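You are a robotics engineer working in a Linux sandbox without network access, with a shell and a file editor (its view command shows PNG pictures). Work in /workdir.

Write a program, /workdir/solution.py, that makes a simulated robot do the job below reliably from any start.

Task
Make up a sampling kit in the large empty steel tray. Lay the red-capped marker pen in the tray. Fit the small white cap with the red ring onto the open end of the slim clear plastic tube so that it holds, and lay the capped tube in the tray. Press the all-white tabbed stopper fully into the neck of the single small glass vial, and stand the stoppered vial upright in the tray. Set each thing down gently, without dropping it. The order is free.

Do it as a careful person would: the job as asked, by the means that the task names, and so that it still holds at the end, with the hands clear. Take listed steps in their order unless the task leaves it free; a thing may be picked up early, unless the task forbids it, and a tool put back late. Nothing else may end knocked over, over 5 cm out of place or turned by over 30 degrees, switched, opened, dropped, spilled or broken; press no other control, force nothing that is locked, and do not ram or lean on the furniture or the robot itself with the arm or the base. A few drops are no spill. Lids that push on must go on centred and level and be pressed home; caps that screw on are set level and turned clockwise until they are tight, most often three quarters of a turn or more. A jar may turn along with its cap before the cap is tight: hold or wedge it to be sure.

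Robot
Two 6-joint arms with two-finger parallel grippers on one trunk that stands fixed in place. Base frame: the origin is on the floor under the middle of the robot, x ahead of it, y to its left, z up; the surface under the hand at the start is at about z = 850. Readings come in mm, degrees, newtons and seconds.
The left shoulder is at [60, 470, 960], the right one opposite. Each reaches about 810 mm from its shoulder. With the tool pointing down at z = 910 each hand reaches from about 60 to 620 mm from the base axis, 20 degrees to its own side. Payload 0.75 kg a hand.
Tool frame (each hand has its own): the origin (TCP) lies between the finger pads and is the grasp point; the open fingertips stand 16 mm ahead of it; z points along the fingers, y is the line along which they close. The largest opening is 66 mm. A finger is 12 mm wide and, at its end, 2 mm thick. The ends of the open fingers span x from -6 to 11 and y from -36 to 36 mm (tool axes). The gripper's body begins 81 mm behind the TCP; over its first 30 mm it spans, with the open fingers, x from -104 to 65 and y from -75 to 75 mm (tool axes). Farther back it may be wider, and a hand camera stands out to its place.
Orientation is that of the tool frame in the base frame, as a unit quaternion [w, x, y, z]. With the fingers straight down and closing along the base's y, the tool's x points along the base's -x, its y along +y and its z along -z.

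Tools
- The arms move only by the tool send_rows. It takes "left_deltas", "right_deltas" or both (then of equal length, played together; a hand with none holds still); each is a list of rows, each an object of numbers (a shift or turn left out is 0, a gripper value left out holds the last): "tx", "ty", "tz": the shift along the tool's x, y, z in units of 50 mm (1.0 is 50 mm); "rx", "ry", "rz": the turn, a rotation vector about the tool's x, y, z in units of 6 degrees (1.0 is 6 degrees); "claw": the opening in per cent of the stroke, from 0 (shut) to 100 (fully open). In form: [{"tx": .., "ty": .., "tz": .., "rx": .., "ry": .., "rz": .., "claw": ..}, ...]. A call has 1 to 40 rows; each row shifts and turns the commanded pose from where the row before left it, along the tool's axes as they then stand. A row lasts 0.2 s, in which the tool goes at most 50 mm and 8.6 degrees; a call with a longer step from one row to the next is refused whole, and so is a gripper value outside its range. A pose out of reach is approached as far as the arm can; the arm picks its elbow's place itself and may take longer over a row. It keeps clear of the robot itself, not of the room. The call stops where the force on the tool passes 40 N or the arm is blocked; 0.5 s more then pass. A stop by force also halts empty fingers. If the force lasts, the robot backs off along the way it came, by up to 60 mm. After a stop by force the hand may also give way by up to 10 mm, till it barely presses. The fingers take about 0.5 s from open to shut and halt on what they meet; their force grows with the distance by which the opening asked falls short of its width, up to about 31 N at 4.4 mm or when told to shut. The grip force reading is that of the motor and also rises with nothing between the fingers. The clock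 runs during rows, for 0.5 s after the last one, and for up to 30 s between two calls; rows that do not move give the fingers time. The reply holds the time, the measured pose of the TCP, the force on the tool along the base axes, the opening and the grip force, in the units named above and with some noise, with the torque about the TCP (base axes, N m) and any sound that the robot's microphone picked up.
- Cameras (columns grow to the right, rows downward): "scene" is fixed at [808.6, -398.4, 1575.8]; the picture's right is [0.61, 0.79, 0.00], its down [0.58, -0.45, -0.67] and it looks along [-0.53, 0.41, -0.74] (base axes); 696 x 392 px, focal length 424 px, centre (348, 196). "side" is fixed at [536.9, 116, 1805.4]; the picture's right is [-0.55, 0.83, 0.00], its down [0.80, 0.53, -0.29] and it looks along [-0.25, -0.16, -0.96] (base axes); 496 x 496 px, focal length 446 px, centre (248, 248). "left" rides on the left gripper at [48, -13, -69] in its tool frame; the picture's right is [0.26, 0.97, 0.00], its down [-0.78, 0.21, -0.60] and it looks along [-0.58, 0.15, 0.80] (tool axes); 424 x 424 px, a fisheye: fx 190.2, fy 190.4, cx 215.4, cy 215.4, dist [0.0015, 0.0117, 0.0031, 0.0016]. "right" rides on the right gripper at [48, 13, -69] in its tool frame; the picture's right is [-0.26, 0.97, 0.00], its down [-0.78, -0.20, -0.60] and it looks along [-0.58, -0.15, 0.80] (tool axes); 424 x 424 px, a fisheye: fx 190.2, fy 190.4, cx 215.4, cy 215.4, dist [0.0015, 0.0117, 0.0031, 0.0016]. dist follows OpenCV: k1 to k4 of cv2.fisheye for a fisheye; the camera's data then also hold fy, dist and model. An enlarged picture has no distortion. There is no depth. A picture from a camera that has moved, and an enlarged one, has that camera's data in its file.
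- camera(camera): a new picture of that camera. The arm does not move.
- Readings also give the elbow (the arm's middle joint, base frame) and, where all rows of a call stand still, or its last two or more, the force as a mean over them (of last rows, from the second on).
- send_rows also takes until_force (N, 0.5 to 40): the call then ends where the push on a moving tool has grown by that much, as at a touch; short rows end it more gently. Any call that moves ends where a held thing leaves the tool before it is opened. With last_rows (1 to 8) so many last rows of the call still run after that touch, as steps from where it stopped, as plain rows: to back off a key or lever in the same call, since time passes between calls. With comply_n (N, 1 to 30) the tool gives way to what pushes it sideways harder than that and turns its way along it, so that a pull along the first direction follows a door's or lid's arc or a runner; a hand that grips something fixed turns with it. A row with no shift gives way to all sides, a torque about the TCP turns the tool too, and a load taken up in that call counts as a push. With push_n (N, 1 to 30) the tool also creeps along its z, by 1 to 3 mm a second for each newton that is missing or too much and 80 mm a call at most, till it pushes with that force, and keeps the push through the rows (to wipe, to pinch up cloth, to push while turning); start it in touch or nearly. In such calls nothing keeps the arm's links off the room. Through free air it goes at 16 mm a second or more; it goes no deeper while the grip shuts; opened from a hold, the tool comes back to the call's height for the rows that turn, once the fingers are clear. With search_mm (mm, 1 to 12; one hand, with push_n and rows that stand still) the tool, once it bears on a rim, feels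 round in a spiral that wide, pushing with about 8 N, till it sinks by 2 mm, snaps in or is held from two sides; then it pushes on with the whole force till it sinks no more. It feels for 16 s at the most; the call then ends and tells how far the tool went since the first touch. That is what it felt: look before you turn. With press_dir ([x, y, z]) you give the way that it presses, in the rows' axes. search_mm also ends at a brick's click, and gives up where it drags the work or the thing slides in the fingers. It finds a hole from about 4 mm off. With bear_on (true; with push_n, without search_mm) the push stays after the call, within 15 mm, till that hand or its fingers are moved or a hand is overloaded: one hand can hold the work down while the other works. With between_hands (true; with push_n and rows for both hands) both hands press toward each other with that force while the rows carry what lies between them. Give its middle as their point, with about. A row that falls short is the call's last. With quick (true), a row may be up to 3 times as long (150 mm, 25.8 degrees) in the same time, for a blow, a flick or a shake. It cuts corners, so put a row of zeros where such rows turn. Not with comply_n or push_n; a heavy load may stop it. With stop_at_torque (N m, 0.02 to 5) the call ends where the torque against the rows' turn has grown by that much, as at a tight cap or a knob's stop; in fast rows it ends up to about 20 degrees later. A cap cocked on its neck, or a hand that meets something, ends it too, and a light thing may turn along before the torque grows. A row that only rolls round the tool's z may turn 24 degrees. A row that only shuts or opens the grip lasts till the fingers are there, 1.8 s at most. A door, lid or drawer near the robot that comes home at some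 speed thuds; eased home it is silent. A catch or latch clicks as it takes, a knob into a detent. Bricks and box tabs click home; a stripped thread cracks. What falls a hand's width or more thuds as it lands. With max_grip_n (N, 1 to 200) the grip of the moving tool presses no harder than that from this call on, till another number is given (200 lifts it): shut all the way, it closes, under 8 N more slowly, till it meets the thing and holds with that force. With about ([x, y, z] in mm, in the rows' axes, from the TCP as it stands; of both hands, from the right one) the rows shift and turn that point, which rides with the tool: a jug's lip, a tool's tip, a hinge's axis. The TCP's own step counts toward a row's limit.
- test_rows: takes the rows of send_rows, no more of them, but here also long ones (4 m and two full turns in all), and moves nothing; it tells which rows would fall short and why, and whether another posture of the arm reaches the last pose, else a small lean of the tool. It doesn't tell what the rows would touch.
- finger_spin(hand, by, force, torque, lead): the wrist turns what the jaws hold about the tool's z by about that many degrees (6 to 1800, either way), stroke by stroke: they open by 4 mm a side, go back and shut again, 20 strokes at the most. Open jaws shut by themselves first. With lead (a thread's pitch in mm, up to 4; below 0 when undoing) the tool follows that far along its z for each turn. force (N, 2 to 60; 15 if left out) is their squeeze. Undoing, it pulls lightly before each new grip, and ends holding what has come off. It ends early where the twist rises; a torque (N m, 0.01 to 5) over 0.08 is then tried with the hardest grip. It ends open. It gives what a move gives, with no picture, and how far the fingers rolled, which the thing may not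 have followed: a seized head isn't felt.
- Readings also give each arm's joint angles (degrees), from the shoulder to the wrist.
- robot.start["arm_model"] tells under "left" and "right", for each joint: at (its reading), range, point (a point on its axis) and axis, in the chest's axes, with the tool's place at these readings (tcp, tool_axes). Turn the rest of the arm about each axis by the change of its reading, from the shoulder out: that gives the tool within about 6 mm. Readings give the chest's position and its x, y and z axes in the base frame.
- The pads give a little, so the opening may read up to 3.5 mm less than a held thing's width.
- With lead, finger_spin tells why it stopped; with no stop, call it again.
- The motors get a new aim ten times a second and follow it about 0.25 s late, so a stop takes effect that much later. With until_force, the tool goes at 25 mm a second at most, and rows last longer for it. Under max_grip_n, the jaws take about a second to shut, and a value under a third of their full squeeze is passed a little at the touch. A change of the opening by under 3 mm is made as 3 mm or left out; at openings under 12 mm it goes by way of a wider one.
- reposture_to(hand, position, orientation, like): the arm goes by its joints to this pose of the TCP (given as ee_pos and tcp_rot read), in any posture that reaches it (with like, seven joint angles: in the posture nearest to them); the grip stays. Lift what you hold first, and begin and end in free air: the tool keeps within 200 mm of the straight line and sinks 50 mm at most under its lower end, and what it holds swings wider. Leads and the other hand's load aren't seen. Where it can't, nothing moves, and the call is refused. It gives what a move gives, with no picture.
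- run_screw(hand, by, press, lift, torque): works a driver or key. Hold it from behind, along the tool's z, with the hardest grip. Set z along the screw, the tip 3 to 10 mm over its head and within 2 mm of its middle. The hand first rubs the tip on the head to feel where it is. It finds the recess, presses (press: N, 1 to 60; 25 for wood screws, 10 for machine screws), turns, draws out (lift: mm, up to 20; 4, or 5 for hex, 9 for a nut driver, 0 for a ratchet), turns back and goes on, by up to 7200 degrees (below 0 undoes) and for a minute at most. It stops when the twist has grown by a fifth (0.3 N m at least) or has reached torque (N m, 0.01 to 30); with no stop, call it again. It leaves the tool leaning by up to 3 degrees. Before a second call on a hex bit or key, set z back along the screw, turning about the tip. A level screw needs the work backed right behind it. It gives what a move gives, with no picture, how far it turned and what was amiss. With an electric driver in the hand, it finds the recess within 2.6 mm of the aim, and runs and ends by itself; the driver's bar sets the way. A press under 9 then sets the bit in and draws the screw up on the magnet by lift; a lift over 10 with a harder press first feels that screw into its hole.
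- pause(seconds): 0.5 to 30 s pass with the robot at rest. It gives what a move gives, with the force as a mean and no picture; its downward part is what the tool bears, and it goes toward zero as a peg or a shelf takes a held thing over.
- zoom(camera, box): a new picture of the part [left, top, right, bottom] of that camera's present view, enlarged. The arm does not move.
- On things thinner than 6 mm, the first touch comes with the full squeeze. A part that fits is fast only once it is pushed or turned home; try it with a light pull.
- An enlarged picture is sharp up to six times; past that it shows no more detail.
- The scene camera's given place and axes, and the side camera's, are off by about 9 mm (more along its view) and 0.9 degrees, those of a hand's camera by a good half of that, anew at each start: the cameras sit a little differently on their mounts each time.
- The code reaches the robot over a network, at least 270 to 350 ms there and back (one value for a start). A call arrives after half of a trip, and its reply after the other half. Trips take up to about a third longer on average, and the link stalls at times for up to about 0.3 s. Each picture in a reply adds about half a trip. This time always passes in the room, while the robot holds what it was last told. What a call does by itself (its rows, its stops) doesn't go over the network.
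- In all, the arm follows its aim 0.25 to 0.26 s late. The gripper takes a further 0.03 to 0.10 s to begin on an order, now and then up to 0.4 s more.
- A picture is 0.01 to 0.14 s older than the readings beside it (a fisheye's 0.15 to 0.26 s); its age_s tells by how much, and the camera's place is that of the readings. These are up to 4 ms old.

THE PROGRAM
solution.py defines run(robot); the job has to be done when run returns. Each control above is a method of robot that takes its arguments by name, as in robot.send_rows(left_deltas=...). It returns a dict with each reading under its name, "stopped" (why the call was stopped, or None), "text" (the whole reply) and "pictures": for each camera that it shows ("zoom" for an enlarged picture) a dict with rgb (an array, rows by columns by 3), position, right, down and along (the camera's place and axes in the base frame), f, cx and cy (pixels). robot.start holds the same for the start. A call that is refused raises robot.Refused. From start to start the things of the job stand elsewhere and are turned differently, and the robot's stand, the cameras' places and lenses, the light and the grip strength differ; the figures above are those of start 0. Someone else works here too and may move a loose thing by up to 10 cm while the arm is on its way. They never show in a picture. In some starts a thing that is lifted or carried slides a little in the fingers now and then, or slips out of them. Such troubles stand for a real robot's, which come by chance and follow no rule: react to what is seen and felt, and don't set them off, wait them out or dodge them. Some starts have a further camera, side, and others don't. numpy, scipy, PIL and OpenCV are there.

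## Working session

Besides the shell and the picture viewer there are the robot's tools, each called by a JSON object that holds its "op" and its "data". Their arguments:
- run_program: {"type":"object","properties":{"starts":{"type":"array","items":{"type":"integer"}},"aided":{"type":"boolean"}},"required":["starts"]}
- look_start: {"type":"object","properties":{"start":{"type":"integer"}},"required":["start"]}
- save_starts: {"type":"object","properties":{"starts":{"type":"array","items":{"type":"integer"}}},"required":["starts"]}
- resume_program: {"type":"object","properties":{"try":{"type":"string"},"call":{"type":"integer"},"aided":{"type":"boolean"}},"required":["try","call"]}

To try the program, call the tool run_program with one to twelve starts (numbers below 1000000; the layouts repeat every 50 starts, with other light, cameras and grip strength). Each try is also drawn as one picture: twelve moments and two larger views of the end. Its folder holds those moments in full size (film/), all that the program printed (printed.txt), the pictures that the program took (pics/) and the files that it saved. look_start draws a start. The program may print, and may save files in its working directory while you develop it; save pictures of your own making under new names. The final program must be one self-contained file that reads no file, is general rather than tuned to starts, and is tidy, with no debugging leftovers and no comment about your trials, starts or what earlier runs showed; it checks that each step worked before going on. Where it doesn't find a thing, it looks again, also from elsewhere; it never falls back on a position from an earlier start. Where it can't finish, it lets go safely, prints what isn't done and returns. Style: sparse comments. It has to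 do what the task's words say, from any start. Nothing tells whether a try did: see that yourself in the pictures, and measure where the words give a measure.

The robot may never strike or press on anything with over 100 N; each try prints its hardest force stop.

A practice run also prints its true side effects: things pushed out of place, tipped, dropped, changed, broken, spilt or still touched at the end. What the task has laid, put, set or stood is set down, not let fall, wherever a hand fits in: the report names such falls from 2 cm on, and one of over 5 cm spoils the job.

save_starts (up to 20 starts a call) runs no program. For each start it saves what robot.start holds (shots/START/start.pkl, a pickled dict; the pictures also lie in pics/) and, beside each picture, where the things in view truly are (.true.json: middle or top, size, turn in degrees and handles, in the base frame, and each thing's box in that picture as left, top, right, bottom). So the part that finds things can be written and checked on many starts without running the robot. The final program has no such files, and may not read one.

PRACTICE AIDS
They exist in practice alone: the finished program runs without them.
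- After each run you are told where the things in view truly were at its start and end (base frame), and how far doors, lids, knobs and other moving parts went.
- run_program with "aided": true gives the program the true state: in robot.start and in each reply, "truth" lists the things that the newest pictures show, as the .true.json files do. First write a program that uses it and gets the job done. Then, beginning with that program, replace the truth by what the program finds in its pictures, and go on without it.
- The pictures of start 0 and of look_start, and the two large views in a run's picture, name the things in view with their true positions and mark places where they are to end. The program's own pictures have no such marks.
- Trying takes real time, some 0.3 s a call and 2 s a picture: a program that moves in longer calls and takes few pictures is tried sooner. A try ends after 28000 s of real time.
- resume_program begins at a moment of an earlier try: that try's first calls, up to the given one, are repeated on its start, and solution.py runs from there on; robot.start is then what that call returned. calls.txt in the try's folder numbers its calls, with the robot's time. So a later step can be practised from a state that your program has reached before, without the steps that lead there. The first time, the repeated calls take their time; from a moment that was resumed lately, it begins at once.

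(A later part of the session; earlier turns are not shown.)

View /workdir/v/a.png

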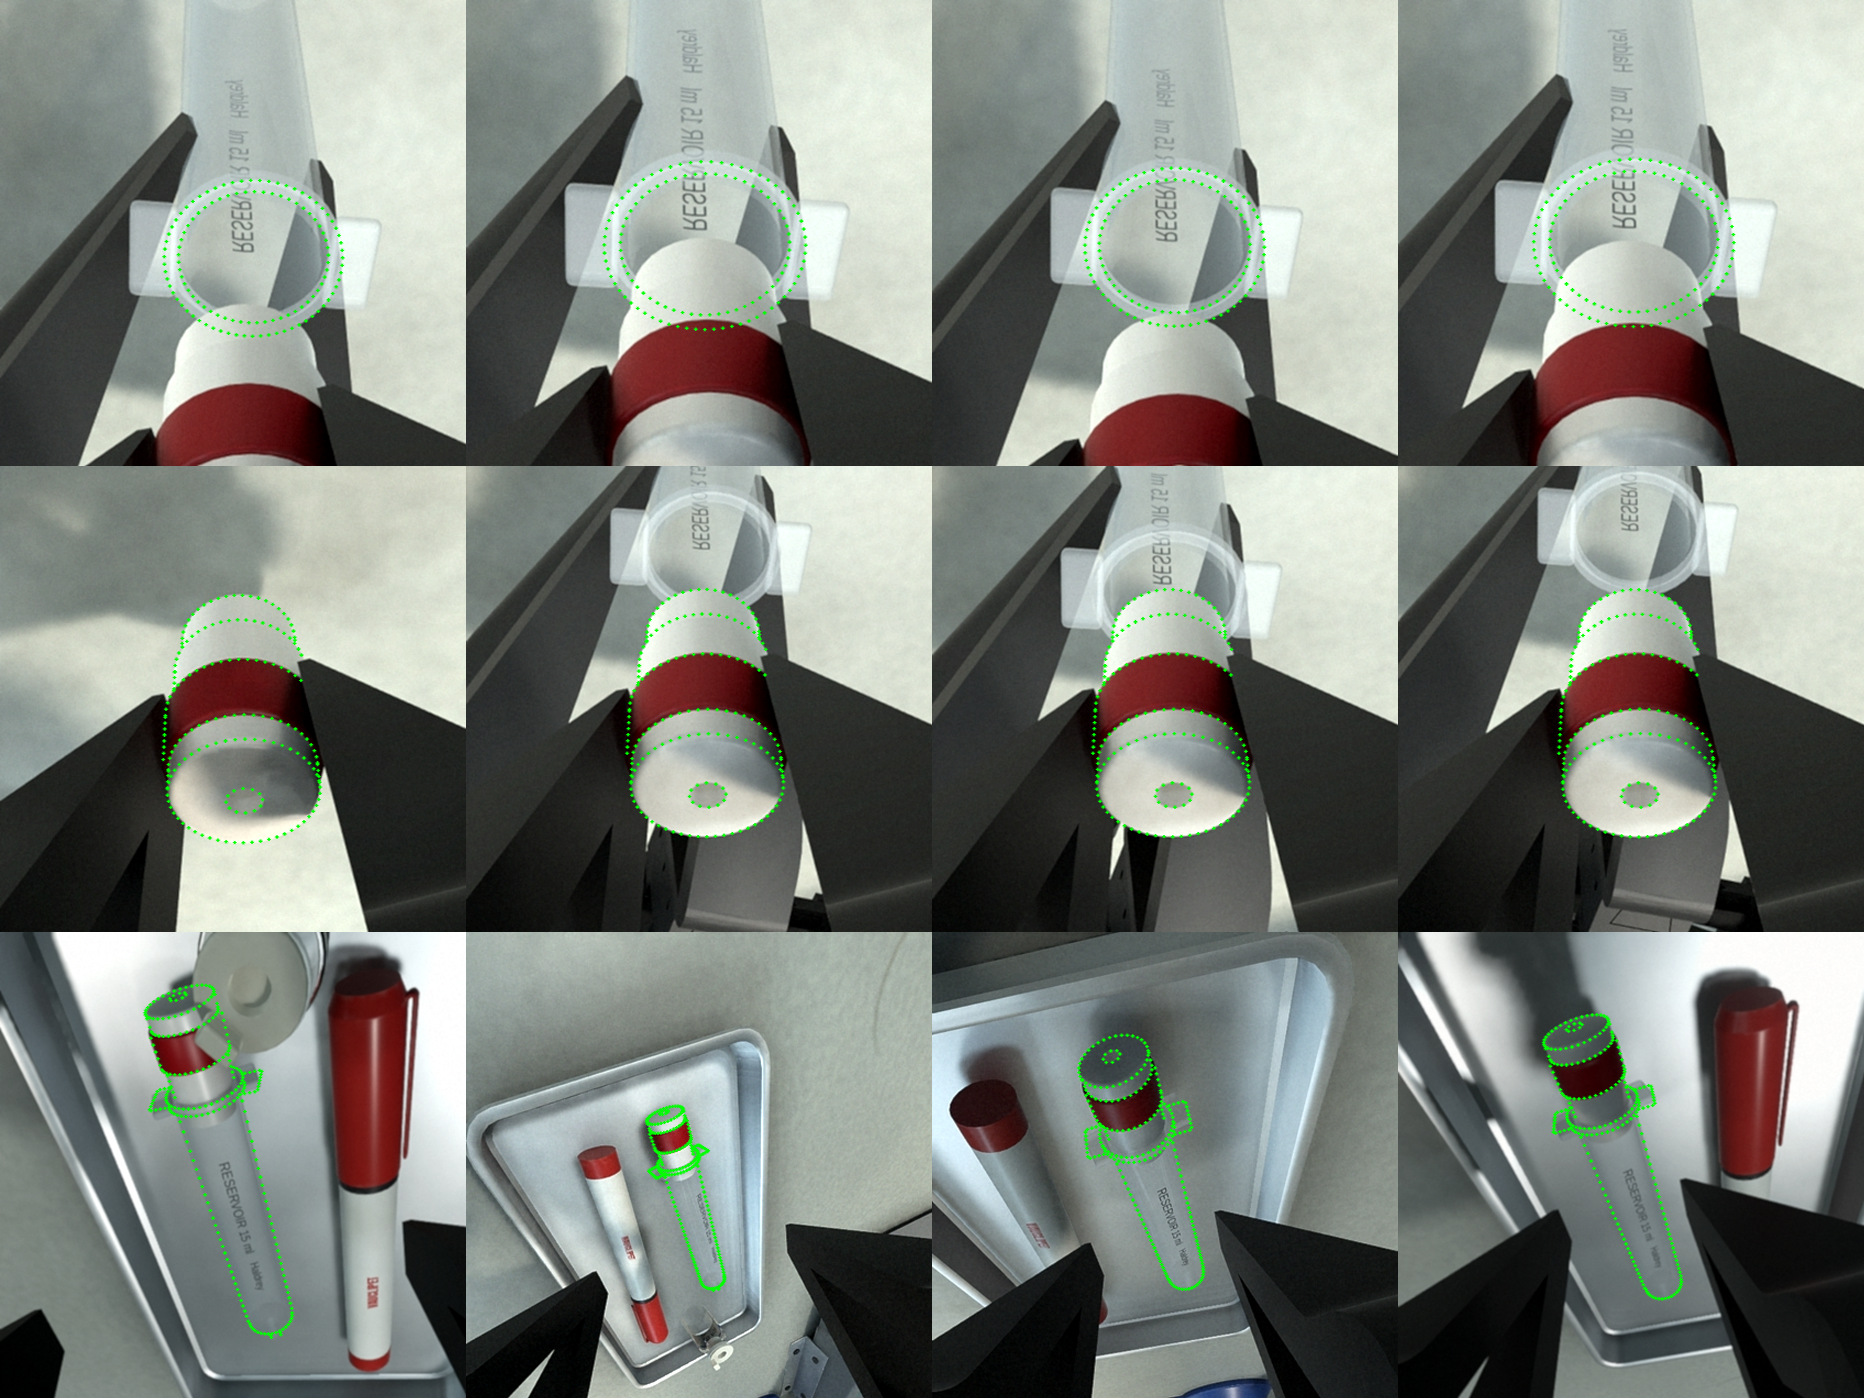

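```bash
cd /workdir; ls; wc -l src/*; cat src/10_geometry* src/20_vision*
```

```text
exp
pics
runs
shots
solution.py
src
start0
tools
v
   71 src/10_geometry.py
  285 src/20_vision.py
  105 src/30_shapes.py
  233 src/40_arm.py
   99 src/50_calibration.py
  114 src/60_things.py
  255 src/70_handling.py
  199 src/80_job.py
 1361 total
import cv2
import numpy as np
from scipy.ndimage import maximum_filter1d
from scipy.optimize import least_squares
from scipy.spatial.transform import Rotation

BENCH = 850.0
UP = np.array([0.0, 0.0, 1.0])
DOWN = np.diag([-1.0, 1.0, -1.0])
RANDOM = np.random.default_rng(0)


# Geometry: poses are 4 x 4 matrices, in mm and degrees.

def unit(v):
    v = np.asarray(v, float)
    return v / (np.linalg.norm(v, axis=-1, keepdims=True) + 1e-12)


def grid(*axes):
    return np.stack(np.meshgrid(*axes, indexing='ij'), -1).reshape(-1, len(axes))


def turn(vector):
    return Rotation.from_rotvec(np.asarray(vector, float), degrees=True).as_matrix()


def turn_of(matrix):
    return Rotation.from_matrix(matrix).as_rotvec(degrees=True)


def yawed(degrees):
    return turn(np.multiply.outer(degrees, UP))


def turn_between(a, b):
    return turn(unit(np.cross(a, b)) * angle(a, b))


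def angle(a, b):
    return np.degrees(np.arccos(np.clip(unit(a) @ unit(b), -1, 1)))


def heading(v):
    return np.degrees(np.arctan2(v[1], v[0]))


def pose(place=(0, 0, 0), axes=np.eye(3)):
    matrix = np.zeros(np.broadcast_shapes(np.shape(place)[:-1], np.shape(axes)[:-2]) + (4, 4))
    matrix[..., :3, :3], matrix[..., :3, 3], matrix[..., 3, 3] = axes, place, 1
    return matrix


def inverse(matrix):
    return np.linalg.inv(matrix)


def apply(matrix, points):
    return np.asarray(points, float) @ matrix[:3, :3].T + matrix[:3, 3]


def along(distance):
    return pose(np.multiply.outer(distance, UP))


def shifted(matrix, shift):
    return pose(shift) @ matrix


def spun(matrix, rotation, about):
    return pose(about - rotation @ about, rotation) @ matrix


# Seeing: outlines of known shapes are matched to the edges in a picture.

ANY, LIGHT, RED, MILKY = range(4)
BINS = 16
# From the logarithms of red, green and blue to lightness, redness and the bluish haze of clear plastic.
CUES = np.float32([[1 / 3, 1 / 3, 1 / 3], [0.5, -0.25, -0.25], [-0.3, -0.25, 0.69]])


def project(lens, place, points):
    x, y, z = np.moveaxis((np.asarray(points, float) - place[:3, 3]) @ place[:3, :3], -1, 0)
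    if 'dist' in lens:
        off = np.hypot(x, y) + 1e-9
        theta = np.arctan2(off, z)
        gain = theta * np.polyval([*lens['dist'][::-1], 1], theta ** 2) / off
    else:
        gain = 1 / np.maximum(z, 1)
    return np.stack([lens['cx'] + lens['f'] * gain * x - 0.5, lens['cy'] + lens['f'] * gain * y - 0.5], -1)


def given_place(picture):
    u, _, v = np.linalg.svd(np.column_stack([picture[k] for k in ('right', 'down', 'along')]))
    return pose(picture['position'], u @ v)


class View:
    def __init__(self, picture, place=None, hides=None):
        self.data, self.hides = picture, hides
        self.place = given_place(picture) if place is None else place
        self.eye = self.place[:3, 3]
        self.size = np.array(picture['rgb'].shape[1::-1])
        self.planes = np.log(cv2.GaussianBlur(picture['rgb'].astype(np.float32), (0, 0), 0.7) + 20) @ CUES.T
        smooth = cv2.GaussianBlur(self.planes, (0, 0), 0.8)
        self.dx, self.dy = (cv2.Sobel(smooth, -1, *order, scale=0.125) for order in ((1, 0), (0, 1)))
        light, _, milky = np.percentile(np.hypot(self.dx, self.dy), 30, axis=(0, 1))
        self.grain = np.float32([light, light, np.hypot(light, 0.0035), 0.7 * milky]).clip([0.0015] * 3 + [0.0004])
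        self.maps = {}

    def project(self, points):
        return project(self.data, self.place, points)

    def ray(self, pixel):
        d = self.data
        x, y = (pixel[0] + 0.5 - d['cx']) / d['f'], (pixel[1] + 0.5 - d['cy']) / d['f']
        theta = off = np.hypot(x, y) + 1e-9
        if 'dist' not in d:
            return unit(self.place[:3, :3] @ [x, y, 1])
        for _ in range(4):
            theta = off / np.polyval([*d['dist'][::-1], 1], theta ** 2)
        return unit(self.place[:3, :3] @ [x, y, off / np.tan(theta)])

    def scale(self, point):
        """Pixels per mm at a point."""
        return self.data['f'] / np.linalg.norm(point - self.eye, axis=-1)

    def holds(self, pixels, margin=2):
        return np.all((pixels >= margin) & (pixels < self.size - 1 - margin), axis=-1)

    def sample(self, image, pixels):
        flat = pixels.reshape(-1, pixels.shape[-2], 2).astype(np.float32)
        values = cv2.remap(image, flat, None, cv2.INTER_LINEAR, borderMode=cv2.BORDER_REPLICATE)
        return values.reshape(pixels.shape[:-1] + image.shape[2:])

    def edge_maps(self, stride):
        """For each cue and direction, how much more edge lies at a place than round about it."""
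        if stride not in self.maps:
            power = self.dx ** 2 + self.dy ** 2
            floor = (5 * self.grain) ** 2
            maps = np.zeros((4, BINS, *(-(-self.size[::-1] // stride))), np.float32)
            spread = np.ones((2 * (stride // 2) + 1,) * 2, np.uint8)
            for k in range(BINS):
                a = 2 * np.pi * k / BINS
                across = np.float32(np.cos(a)) * self.dx + np.float32(np.sin(a)) * self.dy
                shares = [(across ** 2).sum(2) / (power.sum(2) + floor[ANY]),
                          *(across.clip(0) ** 2 / (power + floor[1:])).transpose(2, 0, 1)]
                for cue, share in enumerate(shares):
                    pooled = cv2.dilate(share ** 3, spread)[::stride, ::stride]
                    maps[cue, k] = cv2.GaussianBlur(pooled, (0, 0), 0.6) - cv2.blur(pooled, (17, 17))
            self.maps[stride] = maps.reshape(4 * BINS, *maps.shape[2:])
        return self.maps[stride]


class Shape:
    """Edges of a body about its z axis: rings (r, z), walls (r0, z0, r1, z1) and wires (corners).

    Each may end in a cue: LIGHT, RED or MILKY, and the way in which that grows, as (outward, upward) or, for a
    wire, as a vector. Solids (r, z0, z1) hide what lies behind them.
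    """

    def __init__(self, rings=(), walls=(), wires=(), solids=(), balls=(), step=1.5):
        self.rings, self.walls, self.wires, self.solids = rings, walls, wires, solids
        self.balls, self.step, self.from_afar = np.array(balls, float), step, self
        rows = []
        for r, z, *cue in rings:
            a = np.linspace(0, 2 * np.pi, max(8, int(2 * np.pi * r / step)), endpoint=False)
            out = np.column_stack([np.cos(a), np.sin(a), 0 * a])
            kind, dr, dz = cue or (ANY, 0, 0)
            rows.append(np.column_stack([r * out + z * UP, np.cross(UP, out), dr * out + dz * UP, kind + 0 * a]))
        for corners, *cue in wires:
            rows += [self.line(a, b, *cue) for a, b in zip(corners, corners[1:])]
        self.rows = np.vstack(rows)
        low, high = self.rows[:, :3].min(0), self.rows[:, :3].max(0)
        self.middle, self.radius = (low + high) / 2, np.linalg.norm(high - low) / 2

    def with_part(self, part, seat):
        return Shape(self.rings + [(r, z + seat, *cue) for r, z, *cue in part.rings],
                     self.walls + [(r0, z0 + seat, r1, z1 + seat, *cue) for r0, z0, r1, z1, *cue in part.walls],
                     self.wires, self.solids + [(r, z0 + seat, z1 + seat) for r, z0, z1 in part.solids],
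                     [*self.balls, *(part.balls + [0, 0, seat, 0])], self.step)

    def line(self, a, b, kind=ANY, toward=(0, 0, 0)):
        a, b = np.asarray(a, float), np.asarray(b, float)
        length = np.sqrt((b - a) @ (b - a))
        count = min(max(1, round(length / self.step)), 30)
        rows = np.empty((count, 10))
        rows[:, :3] = a + (np.arange(count)[:, None] + 0.5) / count * (b - a)
        rows[:, 3:] = *(b - a) / length, *toward, kind
        return rows

    def edges(self, eye):
        """Rows of point, tangent, way of the cue and kind of the cue, for what shows from the eye."""
        rows = [self.rows]
        for r0, z0, r1, z1, *cue in self.walls:
            kind, dr = cue or (ANY, 0)
            cosine = (r0 + (r1 - r0) * (eye[2] - z0) / (z1 - z0)) / max(np.hypot(eye[0], eye[1]), 1e-6)
            for side in (-1, 1) if abs(cosine) < 0.9 else ():
                a = np.arctan2(eye[1], eye[0]) + side * np.arccos(cosine)
                out = np.array([np.cos(a), np.sin(a), 0])
                rows.append(self.line(r0 * out + z0 * UP, r1 * out + z1 * UP, kind, dr * out))
        rows = np.vstack(rows)
        return rows[~self.hides(rows[:, :3], eye)]

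    def distance(self, points):
        (*_, low, radius), (*_, high, _) = self.balls[[0, -1]]
        return np.linalg.norm(points - points[..., 2:].clip(low, high) * UP, axis=-1) - radius

    def hides(self, points, eye, margin=-0.02):
        rays = eye - points
        rise = np.where(abs(rays[:, 2]) < 1e-6, 1e-6, rays[:, 2])
        nearest = -np.sum(points[:, :2] * rays[:, :2], 1) / (np.sum(rays[:, :2] ** 2, 1) + 1e-9)
        hidden = np.zeros(len(points), bool)
        for r, z0, z1 in self.solids:
            a, b = np.sort([(z0 - margin - points[:, 2]) / rise, (z1 + margin - points[:, 2]) / rise], 0)
            s = np.clip(nearest, np.maximum(a, 0), b)
            hidden |= (b > 0) & (np.linalg.norm(points[:, :2] + s[:, None] * rays[:, :2], axis=1) < r + margin)
        return hidden


def outline(view, shape, place):
    """The shape's edge points that the view can show, with their pixels, normals in the picture and cues."""
    rows = shape.edges((view.eye - place[:3, 3]) @ place[:3, :3])
    if view.hides:
        rows = rows[~view.hides(apply(place, rows[:, :3]))]
    points = apply(place, [rows[:, :3], rows[:, :3] + 0.1 * rows[:, 3:6], rows[:, :3] + 0.1 * rows[:, 6:9]])
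    pixels, ahead, toward = view.project(points)
    normals = unit(ahead - pixels)[:, ::-1] * [1, -1]
    normals[np.sum(normals * (toward - pixels), 1) < 0] *= -1
    return points[0], pixels, normals, rows[:, 9].astype(int)


def sweep(view, shape, guesses, cell, grain, level=True, taken=()):
    """Slides each guess over its own square, cell mm wide, past the balls taken. Gives (score, pose), best first."""
    found = []
    middles = (np.asarray(guesses) @ [*shape.middle, 1])[:, :3]
    inside = view.holds(view.project(middles), -0.5 * cell * view.scale(middles.mean(0)))
    if not inside.any():
        return found
    scales = view.scale(middles[inside])
    stride = max(1, round(grain * np.median(scales)))
    half = int(np.ceil(0.7 * cell * scales.max() / stride))
    maps = view.edge_maps(stride)
    free = np.ones(maps.shape[1:], np.float32)
    for *centre, radius in taken:
        cv2.circle(free, np.round(view.project(centre) / stride).clip(-1e4, 1e4).astype(int).tolist(),
                   round((radius + 5) * view.scale(centre) / stride), 0, -1)
    maps = np.pad(maps * free, ((0, 0), (2 * half, 2 * half), (2 * half, 2 * half)))
    windows = np.lib.stride_tricks.sliding_window_view(maps, (2 * half + 1,) * 2, axis=(1, 2))
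    for guess, middle in zip(np.asarray(guesses)[inside], middles[inside]):
        _, pixels, normals, cues = outline(view, shape, guess)
        u, v = np.round(pixels / stride).astype(int).T + half
        keep = (u >= 0) & (v >= 0) & (u < windows.shape[2]) & (v < windows.shape[1])
        if keep.sum() < 12:
            continue
        bins = np.round(np.arctan2(normals[:, 1], normals[:, 0]) * BINS / (2 * np.pi)).astype(int) % BINS
        sides = np.linalg.svd(pixels[keep] - pixels[keep].mean(0), full_matrices=False)[0].T * keep.sum() ** 0.5
        total, *lopsided = np.tensordot(np.vstack([keep[keep], sides]).astype(np.float32),
                                        windows[(cues * BINS + bins)[keep], v[keep], u[keep]], 1)
        score = (total - 0.5 * np.hypot(*lopsided)) / (len(u) + 10)
        row, column = np.unravel_index(score.argmax(), score.shape)
        ray = view.ray(view.project(middle) + stride * np.array([column - half, row - half]))
        if level:
            moved = shifted(guess, view.eye + ray * (middle[2] - view.eye[2]) / ray[2] - middle)
        else:
            moved = spun(guess, turn_between(middle - view.eye, ray), view.eye)
        found.append((float(score.max()), moved))
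    return sorted(found, key=lambda item: -item[0])


def nearest_edges(view, pixels, normals, cues, reach):
    """How far along each normal the best edge lies, and how sure it is."""
    steps = np.arange(-reach - 1.25, reach + 1.26, 0.5)
    tangents = normals[:, ::-1] * [1, -1]
    spots = (pixels[:, None, None] + np.linspace(-2.5, 2.5, 5)[:, None, None] * tangents[:, None, None]
             + steps[:, None] * normals[:, None, None])
    profile = view.sample(view.planes, spots).mean(1)
    rise = (profile[:, 3:] - profile[:, :-3]) / 1.5
    steps = (steps[3:] + steps[:-3]) / 2
    slope = np.choose(cues[:, None], [np.linalg.norm(rise, axis=2), *rise.transpose(2, 0, 1)]).clip(0)
    peak = (slope[:, 1:-1] >= slope[:, 2:]) & (slope[:, 1:-1] >= slope[:, :-2])
    sure = slope ** 2 / (slope ** 2 + (4 * view.grain[cues, None]) ** 2)
    merit = peak * (sure * slope ** 0.3)[:, 1:-1] / (1 + (steps[1:-1] / reach) ** 2)
    rows, best = np.arange(len(pixels)), merit.argmax(1) + 1
    low, mid, high = slope[rows, best - 1], slope[rows, best], slope[rows, best + 1]
    offset = steps[best] + 0.25 * np.clip((high - low) / (2 * mid - low - high + 1e-9), -1, 1)
    return offset, sure[rows, best] * (merit.max(1) > 0) * view.holds(pixels)


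def support(view, shape, place):
    """The share of the outline that lies on edges. Up to half of it may be outside the picture."""
    _, pixels, normals, cues = outline(view, shape, place)
    if len(pixels) < 12:
        return 0.0
    offset, sure = nearest_edges(view, pixels, normals, cues, 2.5)
    return float(sure @ np.exp(-(offset / 1.5) ** 2) / max(view.holds(pixels).sum(), len(pixels) / 2))


def astray(shape, place, start):
    return np.append(apply(place - start, shape.middle), turn_of(place[:3, :3] @ start[:3, :3].T))


def fit(view, shape, place, doubt, reaches=(6, 5, 4, 3, 2, 2)):
    """Refines a pose that may be off by doubt: along the three axes in mm, then about them in degrees."""
    stiffness, start = 1 / np.square(doubt), place
    for reach in reaches:
        points, pixels, normals, cues = outline(view, shape, place)
        if view.holds(pixels).sum() < 12:
            break
        offset, sure = nearest_edges(view, pixels, normals, cues, reach)
        middle = apply(place, shape.middle)
        moves = [points + 0.1 * axis for axis in np.eye(3)]
        moves += [points + np.radians(0.1) * np.cross(axis, points - middle) for axis in np.eye(3)]
        slopes = np.sum((view.project(moves) - pixels) * normals, 2).T / 0.1
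        change, pull = np.zeros(6), stiffness * astray(shape, place, start)
        for width in (reach, reach / 1.5, reach / 2, reach / 2):
            weight = 0.25 * sure / (1 + ((offset - slopes @ change) / width) ** 2) ** 2
            change = np.linalg.solve(slopes.T * weight @ slopes + np.diag(stiffness), slopes.T * weight @ offset - pull)
        place = shifted(spun(place, turn(change[3:]), middle), change[:3])
    return place


def best_fit(view, shape, places, doubt, reaches=(6, 5, 4, 3, 2, 2), expected=None):
    """Support and pose of the best of the fits from these poses. Those near an expected pose are favoured."""
    def merit(item):
        off = 0 if expected is None else astray(shape, item[1], expected) / doubt
        return item[0] - 0.04 * np.log1p(np.sum(np.square(off)))

    fits = [fit(view, shape, place, doubt, reaches) for place in places]
    return max(((support(view, shape, place), place) for place in fits), key=merit, default=(0, None))


def enlarged(robot, camera, lens, place, point, radius):
    size = np.array(lens['rgb'].shape[1::-1])
    half = np.clip(lens['f'] * np.arctan2(radius, np.linalg.norm(point - place[:3, 3])), size[1] / 12, size[1] / 2)
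    middle = np.clip(project(lens, place, point), half, size - half)
    return robot.zoom(camera=camera, box=[round(v) for v in (*middle - half, *middle + half)])['pictures']['zoom']


def mosaic(robot, camera, region):
    """One picture, enlarged three times, of all that a fixed camera shows of a region."""
    lens = robot.start['pictures'][camera]
    size = np.array(lens['rgb'].shape[1::-1])
    pixels = project(lens, given_place(lens), region)
    low = pixels.min(0).clip(0, size - size // 3).astype(int)
    high = (pixels.max(0) - size // 3).clip(low, size - size // 3).astype(int)
    whole = 3 * (high - low + size // 3)
    cx, cy = 3 * ([lens['cx'], lens['cy']] - low)
    total = np.zeros((*whole[::-1], 4), np.float32)
    fade = np.outer(*(np.minimum(np.arange(1, n + 1), np.arange(n, 0, -1)).clip(0, 30) for n in size[::-1]))
    for corner in grid(*map(np.linspace, low, high, np.ceil((high - low) / (size / 3 - 10)).astype(int) + 1)):
        tile = robot.zoom(camera=camera, box=[int(v) for v in (*corner, *corner + size // 3)])['pictures']['zoom']
        gain = 3 * lens['f'] / tile['f']
        warp = np.array([[gain, 0, cx - gain * tile['cx']], [0, gain, cy - gain * tile['cy']]])
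        total += cv2.warpAffine(np.dstack([tile['rgb'] * fade[..., None], fade]).astype(np.float32), warp, whole.tolist())
    return {**lens, 'rgb': total[..., :3] / (total[..., 3:] + 1e-6), 'f': 3 * lens['f'], 'cx': cx, 'cy': cy}
```

```bash
cd /workdir; cat src/30_shapes* src/40_arm*
```

```text
# The things of the job. The z axis of each is its long axis; standing things start at their foot.

def rim(length, width, radius, z, inward):
    """The sides of a rounded rectangle, lighter on the inside or on the outside."""
    corners = []
    for k, (sx, sy) in enumerate(((1, 1), (-1, 1), (-1, -1), (1, -1))):
        a = np.radians(90 * k + np.linspace(0, 90, 4))
        corners += [(sx * (length / 2 - radius) + radius * c, sy * (width / 2 - radius) + radius * s, z)
                    for c, s in zip(np.cos(a), np.sin(a))]
    return [([a, b], LIGHT, inward * unit(np.cross(UP, np.subtract(b, a))))
            for a, b in zip(corners, corners[1:] + corners[:1])]


def beads(radius, low, high):
    return [(0, 0, z, radius) for z in np.linspace(low, high, int((high - low) / 8) + 2)]


def clear_tube(cue):
    wings = [([(x, s * 9.5, -1), (x, s * 14.8, -1)], cue, (-x / 5.5, 0, 0)) for s in (-1, 1) for x in (-5.5, 5.5)]
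    wings += [([(-5.5, s * 14.8, -1), (5.5, s * 14.8, -1)], cue, (0, -s, 0)) for s in (-1, 1)]
    return Shape(
        rings=[(10.5, 0, cue, -1, -1), (10.5, -2, cue, -1, 1), (8.6, -91.5, cue, -1, 0.5)], wires=wings,
        walls=[(8.85, -91, 8.85, -2, cue, -1), (2, -104, 2.2, -94, cue, -1)],
        solids=[(10.5, -2, 0), (8.6, -91.5, -2), (2, -104, -91.5)], balls=beads(9, -95, -5))


def white_stopper(cue):
    return Shape(rings=[(6.3, 0.2), (9.8, 12.4), (9.7, 13.7, cue, -1, 0), (3.75, 13.7)], walls=[(6.3, 0.5, 7, 12.4)],
                 solids=[(6.3, 0, 12.4), (9.8, 12.4, 13.4), (9.7, 13.4, 13.7)], balls=beads(10, 10, 12), step=1)


class Dish(Shape):
    def distance(self, points):
        beyond = abs(points[..., :2]) - [88, 48]
        to_wall = np.linalg.norm(beyond.clip(0), axis=-1) + beyond.max(-1).clip(None, 0) - 13
        return np.hypot(to_wall, (points[..., 2] - 19).clip(0)) - 3

    def hides(self, points, eye):
        at_rim = points + (eye - points) * (20.5 - points[:, 2:]) / (eye[2] - points[:, 2:])
        return (points[:, 2] < 10) & np.any(abs(at_rim[:, :2]) > [97, 57], 1)


TRAY = Dish(
    wires=rim(206, 126, 15, 20.5, 1) + rim(197, 117, 10.5, 20.5, -1) + rim(196, 116, 10, 2.5, 1),
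    balls=[(x, y, z, 3) for x, y in Shape(wires=rim(202, 122, 13, 0, 1), step=7).rows[:, :2] for z in (10, 19)], step=4)
MARKER = Shape(
    rings=[(8.45, -67.2, RED, 0, 1), (8.45, -59.2, RED, 0, -1), (8.7, 20.3, RED, 0, 1), (6.5, 67.3, RED, 0, -1)],
    walls=[(8.45, -67.2, 8.45, -59.2, RED, -1), (8.45, -59.2, 8.45, 18.5), (8.7, 20.3, 8.7, 62.5, RED, -1)],
    solids=[(8.45, -67.2, 20.3), (8.7, 20.3, 62.5), (6.5, 62.5, 67.3)], balls=beads(9, -60, 60), step=2.5)
TUBE = clear_tube(ANY)
TUBE.from_afar = clear_tube(MILKY)
MOUTH = Shape(rings=[(10.5, 0, MILKY, -1, 0), (8.85, -0.5, MILKY, 1, 0)], balls=beads(9, -9, -5), step=1)
CAP = Shape(
    rings=[(7.3, 0.2), (8.1, 6.3), (9, 14.8, RED, 0, 1), (8.41, 23.3, RED, 0, -1), (8.4, 27), (2, 28, LIGHT, 1, 0)],
    walls=[(7.3, 0.5, 7.3, 6.3), (8.1, 6.3, 8.1, 14.8), (9, 14.8, 9, 22.8, RED, -1), (8.4, 23.3, 8.4, 27)],
    solids=[(7.3, 0, 6.3), (8.1, 6.3, 14.8), (9, 14.8, 22.8), (8.4, 22.8, 27)], balls=beads(9, 9, 20), step=1)
STOPPER = white_stopper(ANY)
STOPPER.from_afar = white_stopper(LIGHT)
TAB = Shape(wires=[([(6.4, -3.7, 19.5), (10, -3.7, 19.5), (10, 3.7, 19.5), (6.4, 3.7, 19.5), (6.4, -3.7, 19.5)],),
                   ([(6.4, -3.7, 13.7), (6.4, 3.7, 13.7)],),
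                   *(([(x, y, 13.7), (x, y, 19.5)],) for x in (6.4, 10) for y in (-3.7, 3.7))], step=0.5)
VIAL = Shape(
    rings=[(12, 1), (10, 41.5), (10, 44.3), (8.5, 44.8, LIGHT, 1, 0), (7.5, 44.8, LIGHT, -1, 0)],
    walls=[(12, 2, 12, 32)], solids=[(12, 1, 32), (10, 41.5, 44.3)], balls=beads(12, 12, 35), step=1)
CAP_SEAT, STOPPER_SEAT, LIP = -7.0, 32.6, 45.0
CAPPED, STOPPERED = TUBE.with_part(CAP, CAP_SEAT), VIAL.with_part(STOPPER, STOPPER_SEAT)


def finger_outline(width):
    wires = []
    for s in (-1, 1):
        y = s * width / 2
        a, b, c, d, e = (10.3, y + s * 12.7, -26), (4.95, y + s * 1.57, 0), (4.95, y, 0), (-4.95, y, 0), \
            (-11.5, y + s * 1.72, -20)
        wires += [([a, b], LIGHT, (1, s, 0)), ([b, c], LIGHT, (0, 0, 1)), ([c, d], LIGHT, (0, -s, 0.3)),
                  ([d, e], LIGHT, (-1, -s, 0))]
    return Shape(wires=wires, step=1)


def hand_balls(width):
    fingers = [(x, s * (width / 2 + 1.6 + 0.43 * back), -back, 0.5) for s in (-1, 1)
               for back in (0, 7, 15, 25, 37, 50, 65, 80) for x in (5 + 0.2 * back, -5 - 0.33 * min(back, 45))]
    body = [(0, y, -115, 24) for y in (-52, -26, 0, 26, 52)]
    return np.array(fingers + body + [(42, 0, -95, 24), (-82, 0, -122, 28), (-45, 0, -130, 22), (0, 0, -155, 45),
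                                      (0, 0, -215, 42)])


def behind_fingers(points, eye, width):
    """Whether a finger, taken as a wedge, lies between the eye and each point, all in the hand's frame."""
    hidden = np.zeros(points.shape[:-1], bool)
    for s in (-1, 1):
        normals = np.array([(0, 0, 1), (0, -s, -0.086), (0, s, 0.43), (1, 0, 0.2), (-1, 0, 0.33)])
        limits = np.array([0, -width / 2, width / 2 + 1.6, 5, 5]) + 0.6
        room, rate = limits - normals @ eye, (points - eye) @ normals.T
        share = room / np.where(abs(rate) < 1e-9, 1e-9, rate)
        hidden |= np.where(rate < 0, share, 0).max(-1) < np.where(rate >= 0, share, 1).min(-1).clip(None, 1)
    return hidden


def placed(place, balls):
    """Balls (x, y, z, radius) as they lie for one pose or many."""
    centres = balls[:, :3] @ np.swapaxes(place[..., :3, :3], -1, -2) + place[..., None, :3, 3]
    return np.concatenate([centres, np.broadcast_to(balls[:, 3:], centres.shape[:-1] + (1,))], -1)


# The arms. The hand's frame has the tool's axes and lies midway between the fingertips.

STROKE = 66.0


class Chain:
    """An arm's joints: azimuth, lean of the upper arm, elbow, forearm roll, wrist pitch and wrist roll."""
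    LOW = np.array([-150, -60, 35, -150, 16, -165])
    HIGH = np.array([150, 76, 155, 150, 118, 165])
    STIFFNESS = np.array([1.2, 3.7, 4.5, 1.0, 1.5, 0.3])

    def __init__(self, start, side):
        model = start['arm_model'][side]
        points = np.array([model['point'][k] for k in (1, 3, 5)] + [model['tcp']]) + start['chest position']
        self.shoulder = points[0]
        self.upper, self.fore, self.hand = np.linalg.norm(np.diff(points, axis=0), axis=1)

    def links(self, q):
        """Axes and far end of the upper arm, the forearm and the hand."""
        upper = Rotation.from_euler('ZY', q[..., :2], degrees=True).as_matrix()
        fore = upper @ turn(q[..., 2:3] * [0, 1, 0])
        hand = fore @ Rotation.from_euler('ZYZ', q[..., 3:], degrees=True).as_matrix()
        elbow = self.shoulder + self.upper * upper[..., 2]
        wrist = elbow + self.fore * fore[..., 2]
        return (upper, elbow), (fore, wrist), (hand, wrist + self.hand * hand[..., 2])

    def forward(self, q):
        return pose(*self.links(q)[2][::-1])

    def solve(self, place):
        x, y, z = np.moveaxis(place[..., :3, 3] - self.hand * place[..., :3, 2] - self.shoulder, -1, 0)
        cosine = (x * x + y * y + z * z - self.upper ** 2 - self.fore ** 2) / (2 * self.upper * self.fore)
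        bend, azimuth = np.arccos(np.clip(cosine, -1, 0.9)), np.arctan2(y, x)
        lean = np.arctan2(np.hypot(x, y), z) - np.arctan2(np.sin(bend), self.upper / self.fore + np.cos(bend))
        fore = Rotation.from_euler('ZY', np.stack([azimuth, lean + bend], -1)).as_matrix()
        m = np.swapaxes(fore, -1, -2) @ place[..., :3, :3]
        return np.degrees(np.stack([azimuth, lean, bend, np.arctan2(m[..., 1, 2], m[..., 0, 2]),
                                    np.arccos(np.clip(m[..., 2, 2], -1, 1)),
                                    np.arctan2(m[..., 2, 1], -m[..., 2, 0])], -1))

    def allows(self, q, margin=0):
        return np.all((q > self.LOW + margin) & (q < self.HIGH - margin), -1)

    def play(self, q):
        """By how much each joint's command leads it at rest, and by how much more when it moves."""
        radius = np.linalg.norm((self.links(q)[1][1] - self.shoulder)[:2])
        return (np.array([0, (240 - radius) / 260, 0, 0, 0, 0]),
                np.array([0.11, np.interp(radius, [270, 440], [0.78, 1.08]), 0.33, 0.1, 0.1, 0.1]))


class Trouble(Exception):
    pass


class Arm:
    # How far the true joints (degrees), fingertips (mm) and camera axes (degrees) may be from those read.
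    DOUBT = np.array([2.5, 2.5, 2.5, 4, 3, 4, 1.5, 1.5, 1.5, 0.6, 0.6, 0.6])

    def __init__(self, robot, side, things):
        self.robot, self.side, self.things = robot, side, things
        self.chain, self.lens = Chain(robot.start, side), robot.start['pictures'][side]
        self.errors, self.load, self.held, self.beside, self.heard = np.zeros(12), None, None, np.zeros((1, 4)), ''
        self.note(robot.start)
        self.nominal = inverse(self.chain.forward(self.joints)) @ given_place(self.lens)
        self.mount = inverse(self.tips(self.errors)) @ self.nominal

    def note(self, reply):
        axes = Rotation.from_quat(np.roll(reply[self.side + '_tcp_rot'], -1)).as_matrix()
        self.joints = self.chain.solve(pose(reply[self.side + '_ee_pos'], axes))
        self.width = reply[self.side + '_width']
        self.heard += str(reply.get('heard', ''))
        self.force = np.array(reply.get(self.side + '_mean force', reply[self.side + '_force']))

    @staticmethod
    def tips(errors):
        return pose(errors[6:9] + [2.8, 0, 15], turn(errors[9:]))

    def hand_at(self, joints, errors=None):
        errors = self.errors if errors is None else errors
        return self.chain.forward(joints + errors[:6]) @ self.tips(errors)

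    def joints_for(self, hand):
        return self.chain.solve(hand @ inverse(self.tips(self.errors))) - self.errors[:6]

    @property
    def hand(self):
        return self.hand_at(self.joints)

    def send(self, rows, **options):
        for first in range(0, len(rows), 40):
            reply = self.robot.send_rows(**{self.side + '_deltas': rows[first:first + 40]}, **options)
            self.note(reply)
            if reply['stopped']:
                break
        return reply

    def rows(self, aims):
        """Rows through these joint angles, starting at the first, with long steps divided."""
        aims = np.array(aims)
        while True:
            places = self.chain.forward(aims)
            steps = inverse(places[:-1]) @ places[1:]
            shifts, turns = steps[:, :3, 3] / 50, turn_of(steps[:, :3, :3]) / 6
            long = np.flatnonzero((np.linalg.norm(shifts, axis=1) > 0.85) | (np.linalg.norm(turns, axis=1) > 1.35))
            if not len(long):
                return [dict(zip(('tx', 'ty', 'tz', 'rx', 'ry', 'rz'), row))
                        for row in np.hstack([shifts, turns]).tolist()]
            aims = np.insert(aims, long + 1, (aims[long] + aims[long + 1]) / 2, 0)

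    def follow(self, path):
        """Leads each joint by its friction's play, then eases off so that the next move starts from slack."""
        aims = [self.joints + self.chain.play(self.joints)[0]]
        for before, q in zip([self.joints, *path], path):
            sag, play = self.chain.play(q)
            aims.append(q + sag + play * np.clip((q - before) / 0.1, -1, 1))
        reply = self.send(self.rows(aims + aims[-1:] * 3 + [q + sag]))
        if reply['stopped']:
            raise Trouble(f'the {self.side} arm stopped: {reply["stopped"]}')

    def straight(self, goal, step):
        start = self.hand
        shift, rotation = goal[:3, 3] - start[:3, 3], turn_of(goal[:3, :3] @ start[:3, :3].T)
        count = int(max(np.linalg.norm(shift) / step, np.linalg.norm(rotation) / 4)) + 1
        share = np.arange(1, count + 1)[:, None] / count
        return self.joints_for(pose(start[:3, 3] + share * shift, turn(share * rotation) @ start[:3, :3]))

    def reach(self, goal, within=None, step=15):
        for _ in range(4):
            self.follow(self.straight(goal, step))
            if within is None or np.linalg.norm(self.hand[:3, 3] - goal[:3, 3]) < within:
                break

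    def sink(self, point, goal, force):
        """Lowers a point of the hand to the goal, or till it pushes with this force. Gives the height left.

        The shoulder does the lowering. The joints with little friction keep the point over the goal, and each
        joint is led by as much as it would yield to the push.
        """
        aim = base = self.joints + self.chain.play(self.joints)[0]
        bend, free, last = self.joints[2], None, apply(self.hand, point)
        for _ in range(50):
            here = apply(self.hand, point)
            slopes = ((self.hand_at(self.joints + 0.1 * np.eye(6)) @ [*point, 1])[:, :3] - here) / 0.1
            yields = -np.degrees(slopes[:, 2]) / 1000 / self.chain.STIFFNESS
            lead = (aim - self.joints - sum(self.chain.play(self.joints)))[1] / yields[1]
            if here[2] < last[2] - 0.8 and (free is None or lead < free + 3):
                free = max(lead, -2)
            push, miss, last = max(lead - (free or 0), 0), goal - here, here
            record('sink',side=self.side,miss=miss,push=push,force=self.force,lead=lead)
            if miss[2] > -0.3 or push > force or self.force[2] > 31:
                break
            drop = min(-miss[2], np.interp(np.linalg.norm(miss[:2]), [0.7, 1.5], [1.5, 0.6])) / -slopes[1, 2]
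            change = np.array([0, drop, 0.3 * (bend - self.joints[2]), 0, 0, 0])
            change[[0, 3, 4]] = np.linalg.pinv(slopes[[0, 3, 4], :2].T) @ (
                0.4 * miss[:2] - (push < 3 and lead > -5) * drop * slopes[1, :2])
            base = base + change
            before, aim = aim, base + push * yields * [1, 0, 1, 1, 1, 1]
            if self.send(self.rows([before, aim]) + [{'rz': 0.25}, {'rz': -0.25}, {}, {}])['stopped']:
                raise Trouble(f'the {self.side} arm pushed too hard')
        left = apply(self.hand, point)[2] - goal[2]
        self.send(self.rows(np.linspace(aim, self.joints + self.chain.play(self.joints)[0], 3)))
        return left

    def obstacles(self, *spared):
        return np.vstack([self.beside] + [placed(thing.place, thing.shape.balls) for thing in self.things
                                          if thing.place is not None and thing not in spared])

    def effort(self, hands, width, *spared):
        """How awkward each pose of the hand is; infinite where it is out of reach or would touch something."""
        cost = np.full(hands.shape[:-2], np.inf)
        good = hands[..., 2, 2] < -0.1
        good[good] = self.chain.allows(self.joints_for(hands[good]), 5) if good.any() else []
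        if not good.any():
            return cost
        hands = hands[good]
        q, balls = self.joints_for(hands), placed(hands, hand_balls(width))
        gaps = [648 - balls[..., 0] + (BENCH + 130 - balls[..., 2]).clip(0), 3 * (balls[..., 2] - BENCH - balls[..., 3])]
        gaps += [np.linalg.norm(balls[..., :3] - ball[:3], axis=-1) - balls[..., 3] - ball[3] for ball in self.beside]
        for thing in self.things:
            if thing.place is not None and thing not in spared:
                gaps.append(thing.shape.distance(apply(inverse(thing.place), balls[..., :3])) - balls[..., 3])
        gap = (np.min(gaps, 0) - 8 * (balls[..., 3] > 1)).min(1)
        terms = [np.degrees(np.arccos(np.clip(-hands[:, 2, 2], -1, 1))) / 40, (62 - q[:, 2]).clip(0) / 15,
                 (35 - q[:, 4]).clip(0) / 15, q[:, 3] / 150, q[:, 5] / 250, (11 - gap).clip(0) / 4]
        free = (gap > 3) & self.chain.allows(self.joints_for(shifted(hands @ along(-45), 20 * UP)))
        cost[good] = np.where(free, np.sum(np.square(terms), 0), np.inf)
        return cost

    def travel(self, goal, level=65, descend=True):
        """Up, across by the joints and down, with hand and load this high over the bench and clear of things."""
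        end = self.joints_for(goal)
        hands = self.hand_at(np.linspace(self.joints, end, int(abs(end - self.joints).max() / 3.5) + 2))
        balls, others = hand_balls(self.width), self.obstacles()
        if self.load:
            balls = np.vstack([balls, placed(self.held, self.load.shape.balls)])
        balls = placed(hands, balls)[:, :, None]
        near = np.linalg.norm(balls[..., :2] - others[:, :2], axis=-1) < balls[..., 3] + others[:, 3] + 30
        floor = np.maximum(near * (others[:, 2] + others[:, 3] + 14), BENCH + level)
        lift = maximum_filter1d((floor - balls[..., 2] + balls[..., 3]).max((1, 2)).clip(0), 3)
        hands = shifted(hands, np.outer(lift, UP))
        if lift[0] > 3:
            self.reach(hands[0], step=20)
        self.follow(self.joints_for(hands[1:]))
        if descend and lift[-1] > 3:
            self.reach(goal)

    def park(self):
        """Out of the other arm's way: high when empty, low over the bench with a load."""
        y = 0.85 * self.chain.shoulder[1]
        goal = pose([330, min(y, 280), BENCH + 30] if self.load else [270, y, BENCH + 220], DOWN)
        if np.linalg.norm(self.hand[:2, 3] - goal[:2, 3]) > 30 or self.hand[2, 3] < goal[2, 3] - 30:
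            self.travel(goal, 30 if self.load else 100, descend=False)

    def open(self, width, **options):
        return self.send([{'claw': 100 * width / STROKE}] * 3, **options)

    def view(self, point=None, radius=None):
        """The hand camera's whole picture, or an enlarged one of this ball."""
        if point is None:
            picture = self.robot.camera(camera=self.side)['pictures'][self.side]
        else:
            picture = enlarged(self.robot, self.side, self.lens, self.hand @ self.mount, point, radius)
        self.joints = self.chain.solve(given_place(picture) @ inverse(self.nominal))
        back, eye, width, load, held = inverse(self.hand), self.mount[:3, 3], self.width, self.load, self.held

        def hides(points):
            points = apply(back, points)
            return behind_fingers(points, eye, width) | (
                load is not None and load.shape.hides(apply(inverse(held), points), apply(inverse(held), eye), 0.5))

        return View(picture, self.hand @ self.mount, hides)
```

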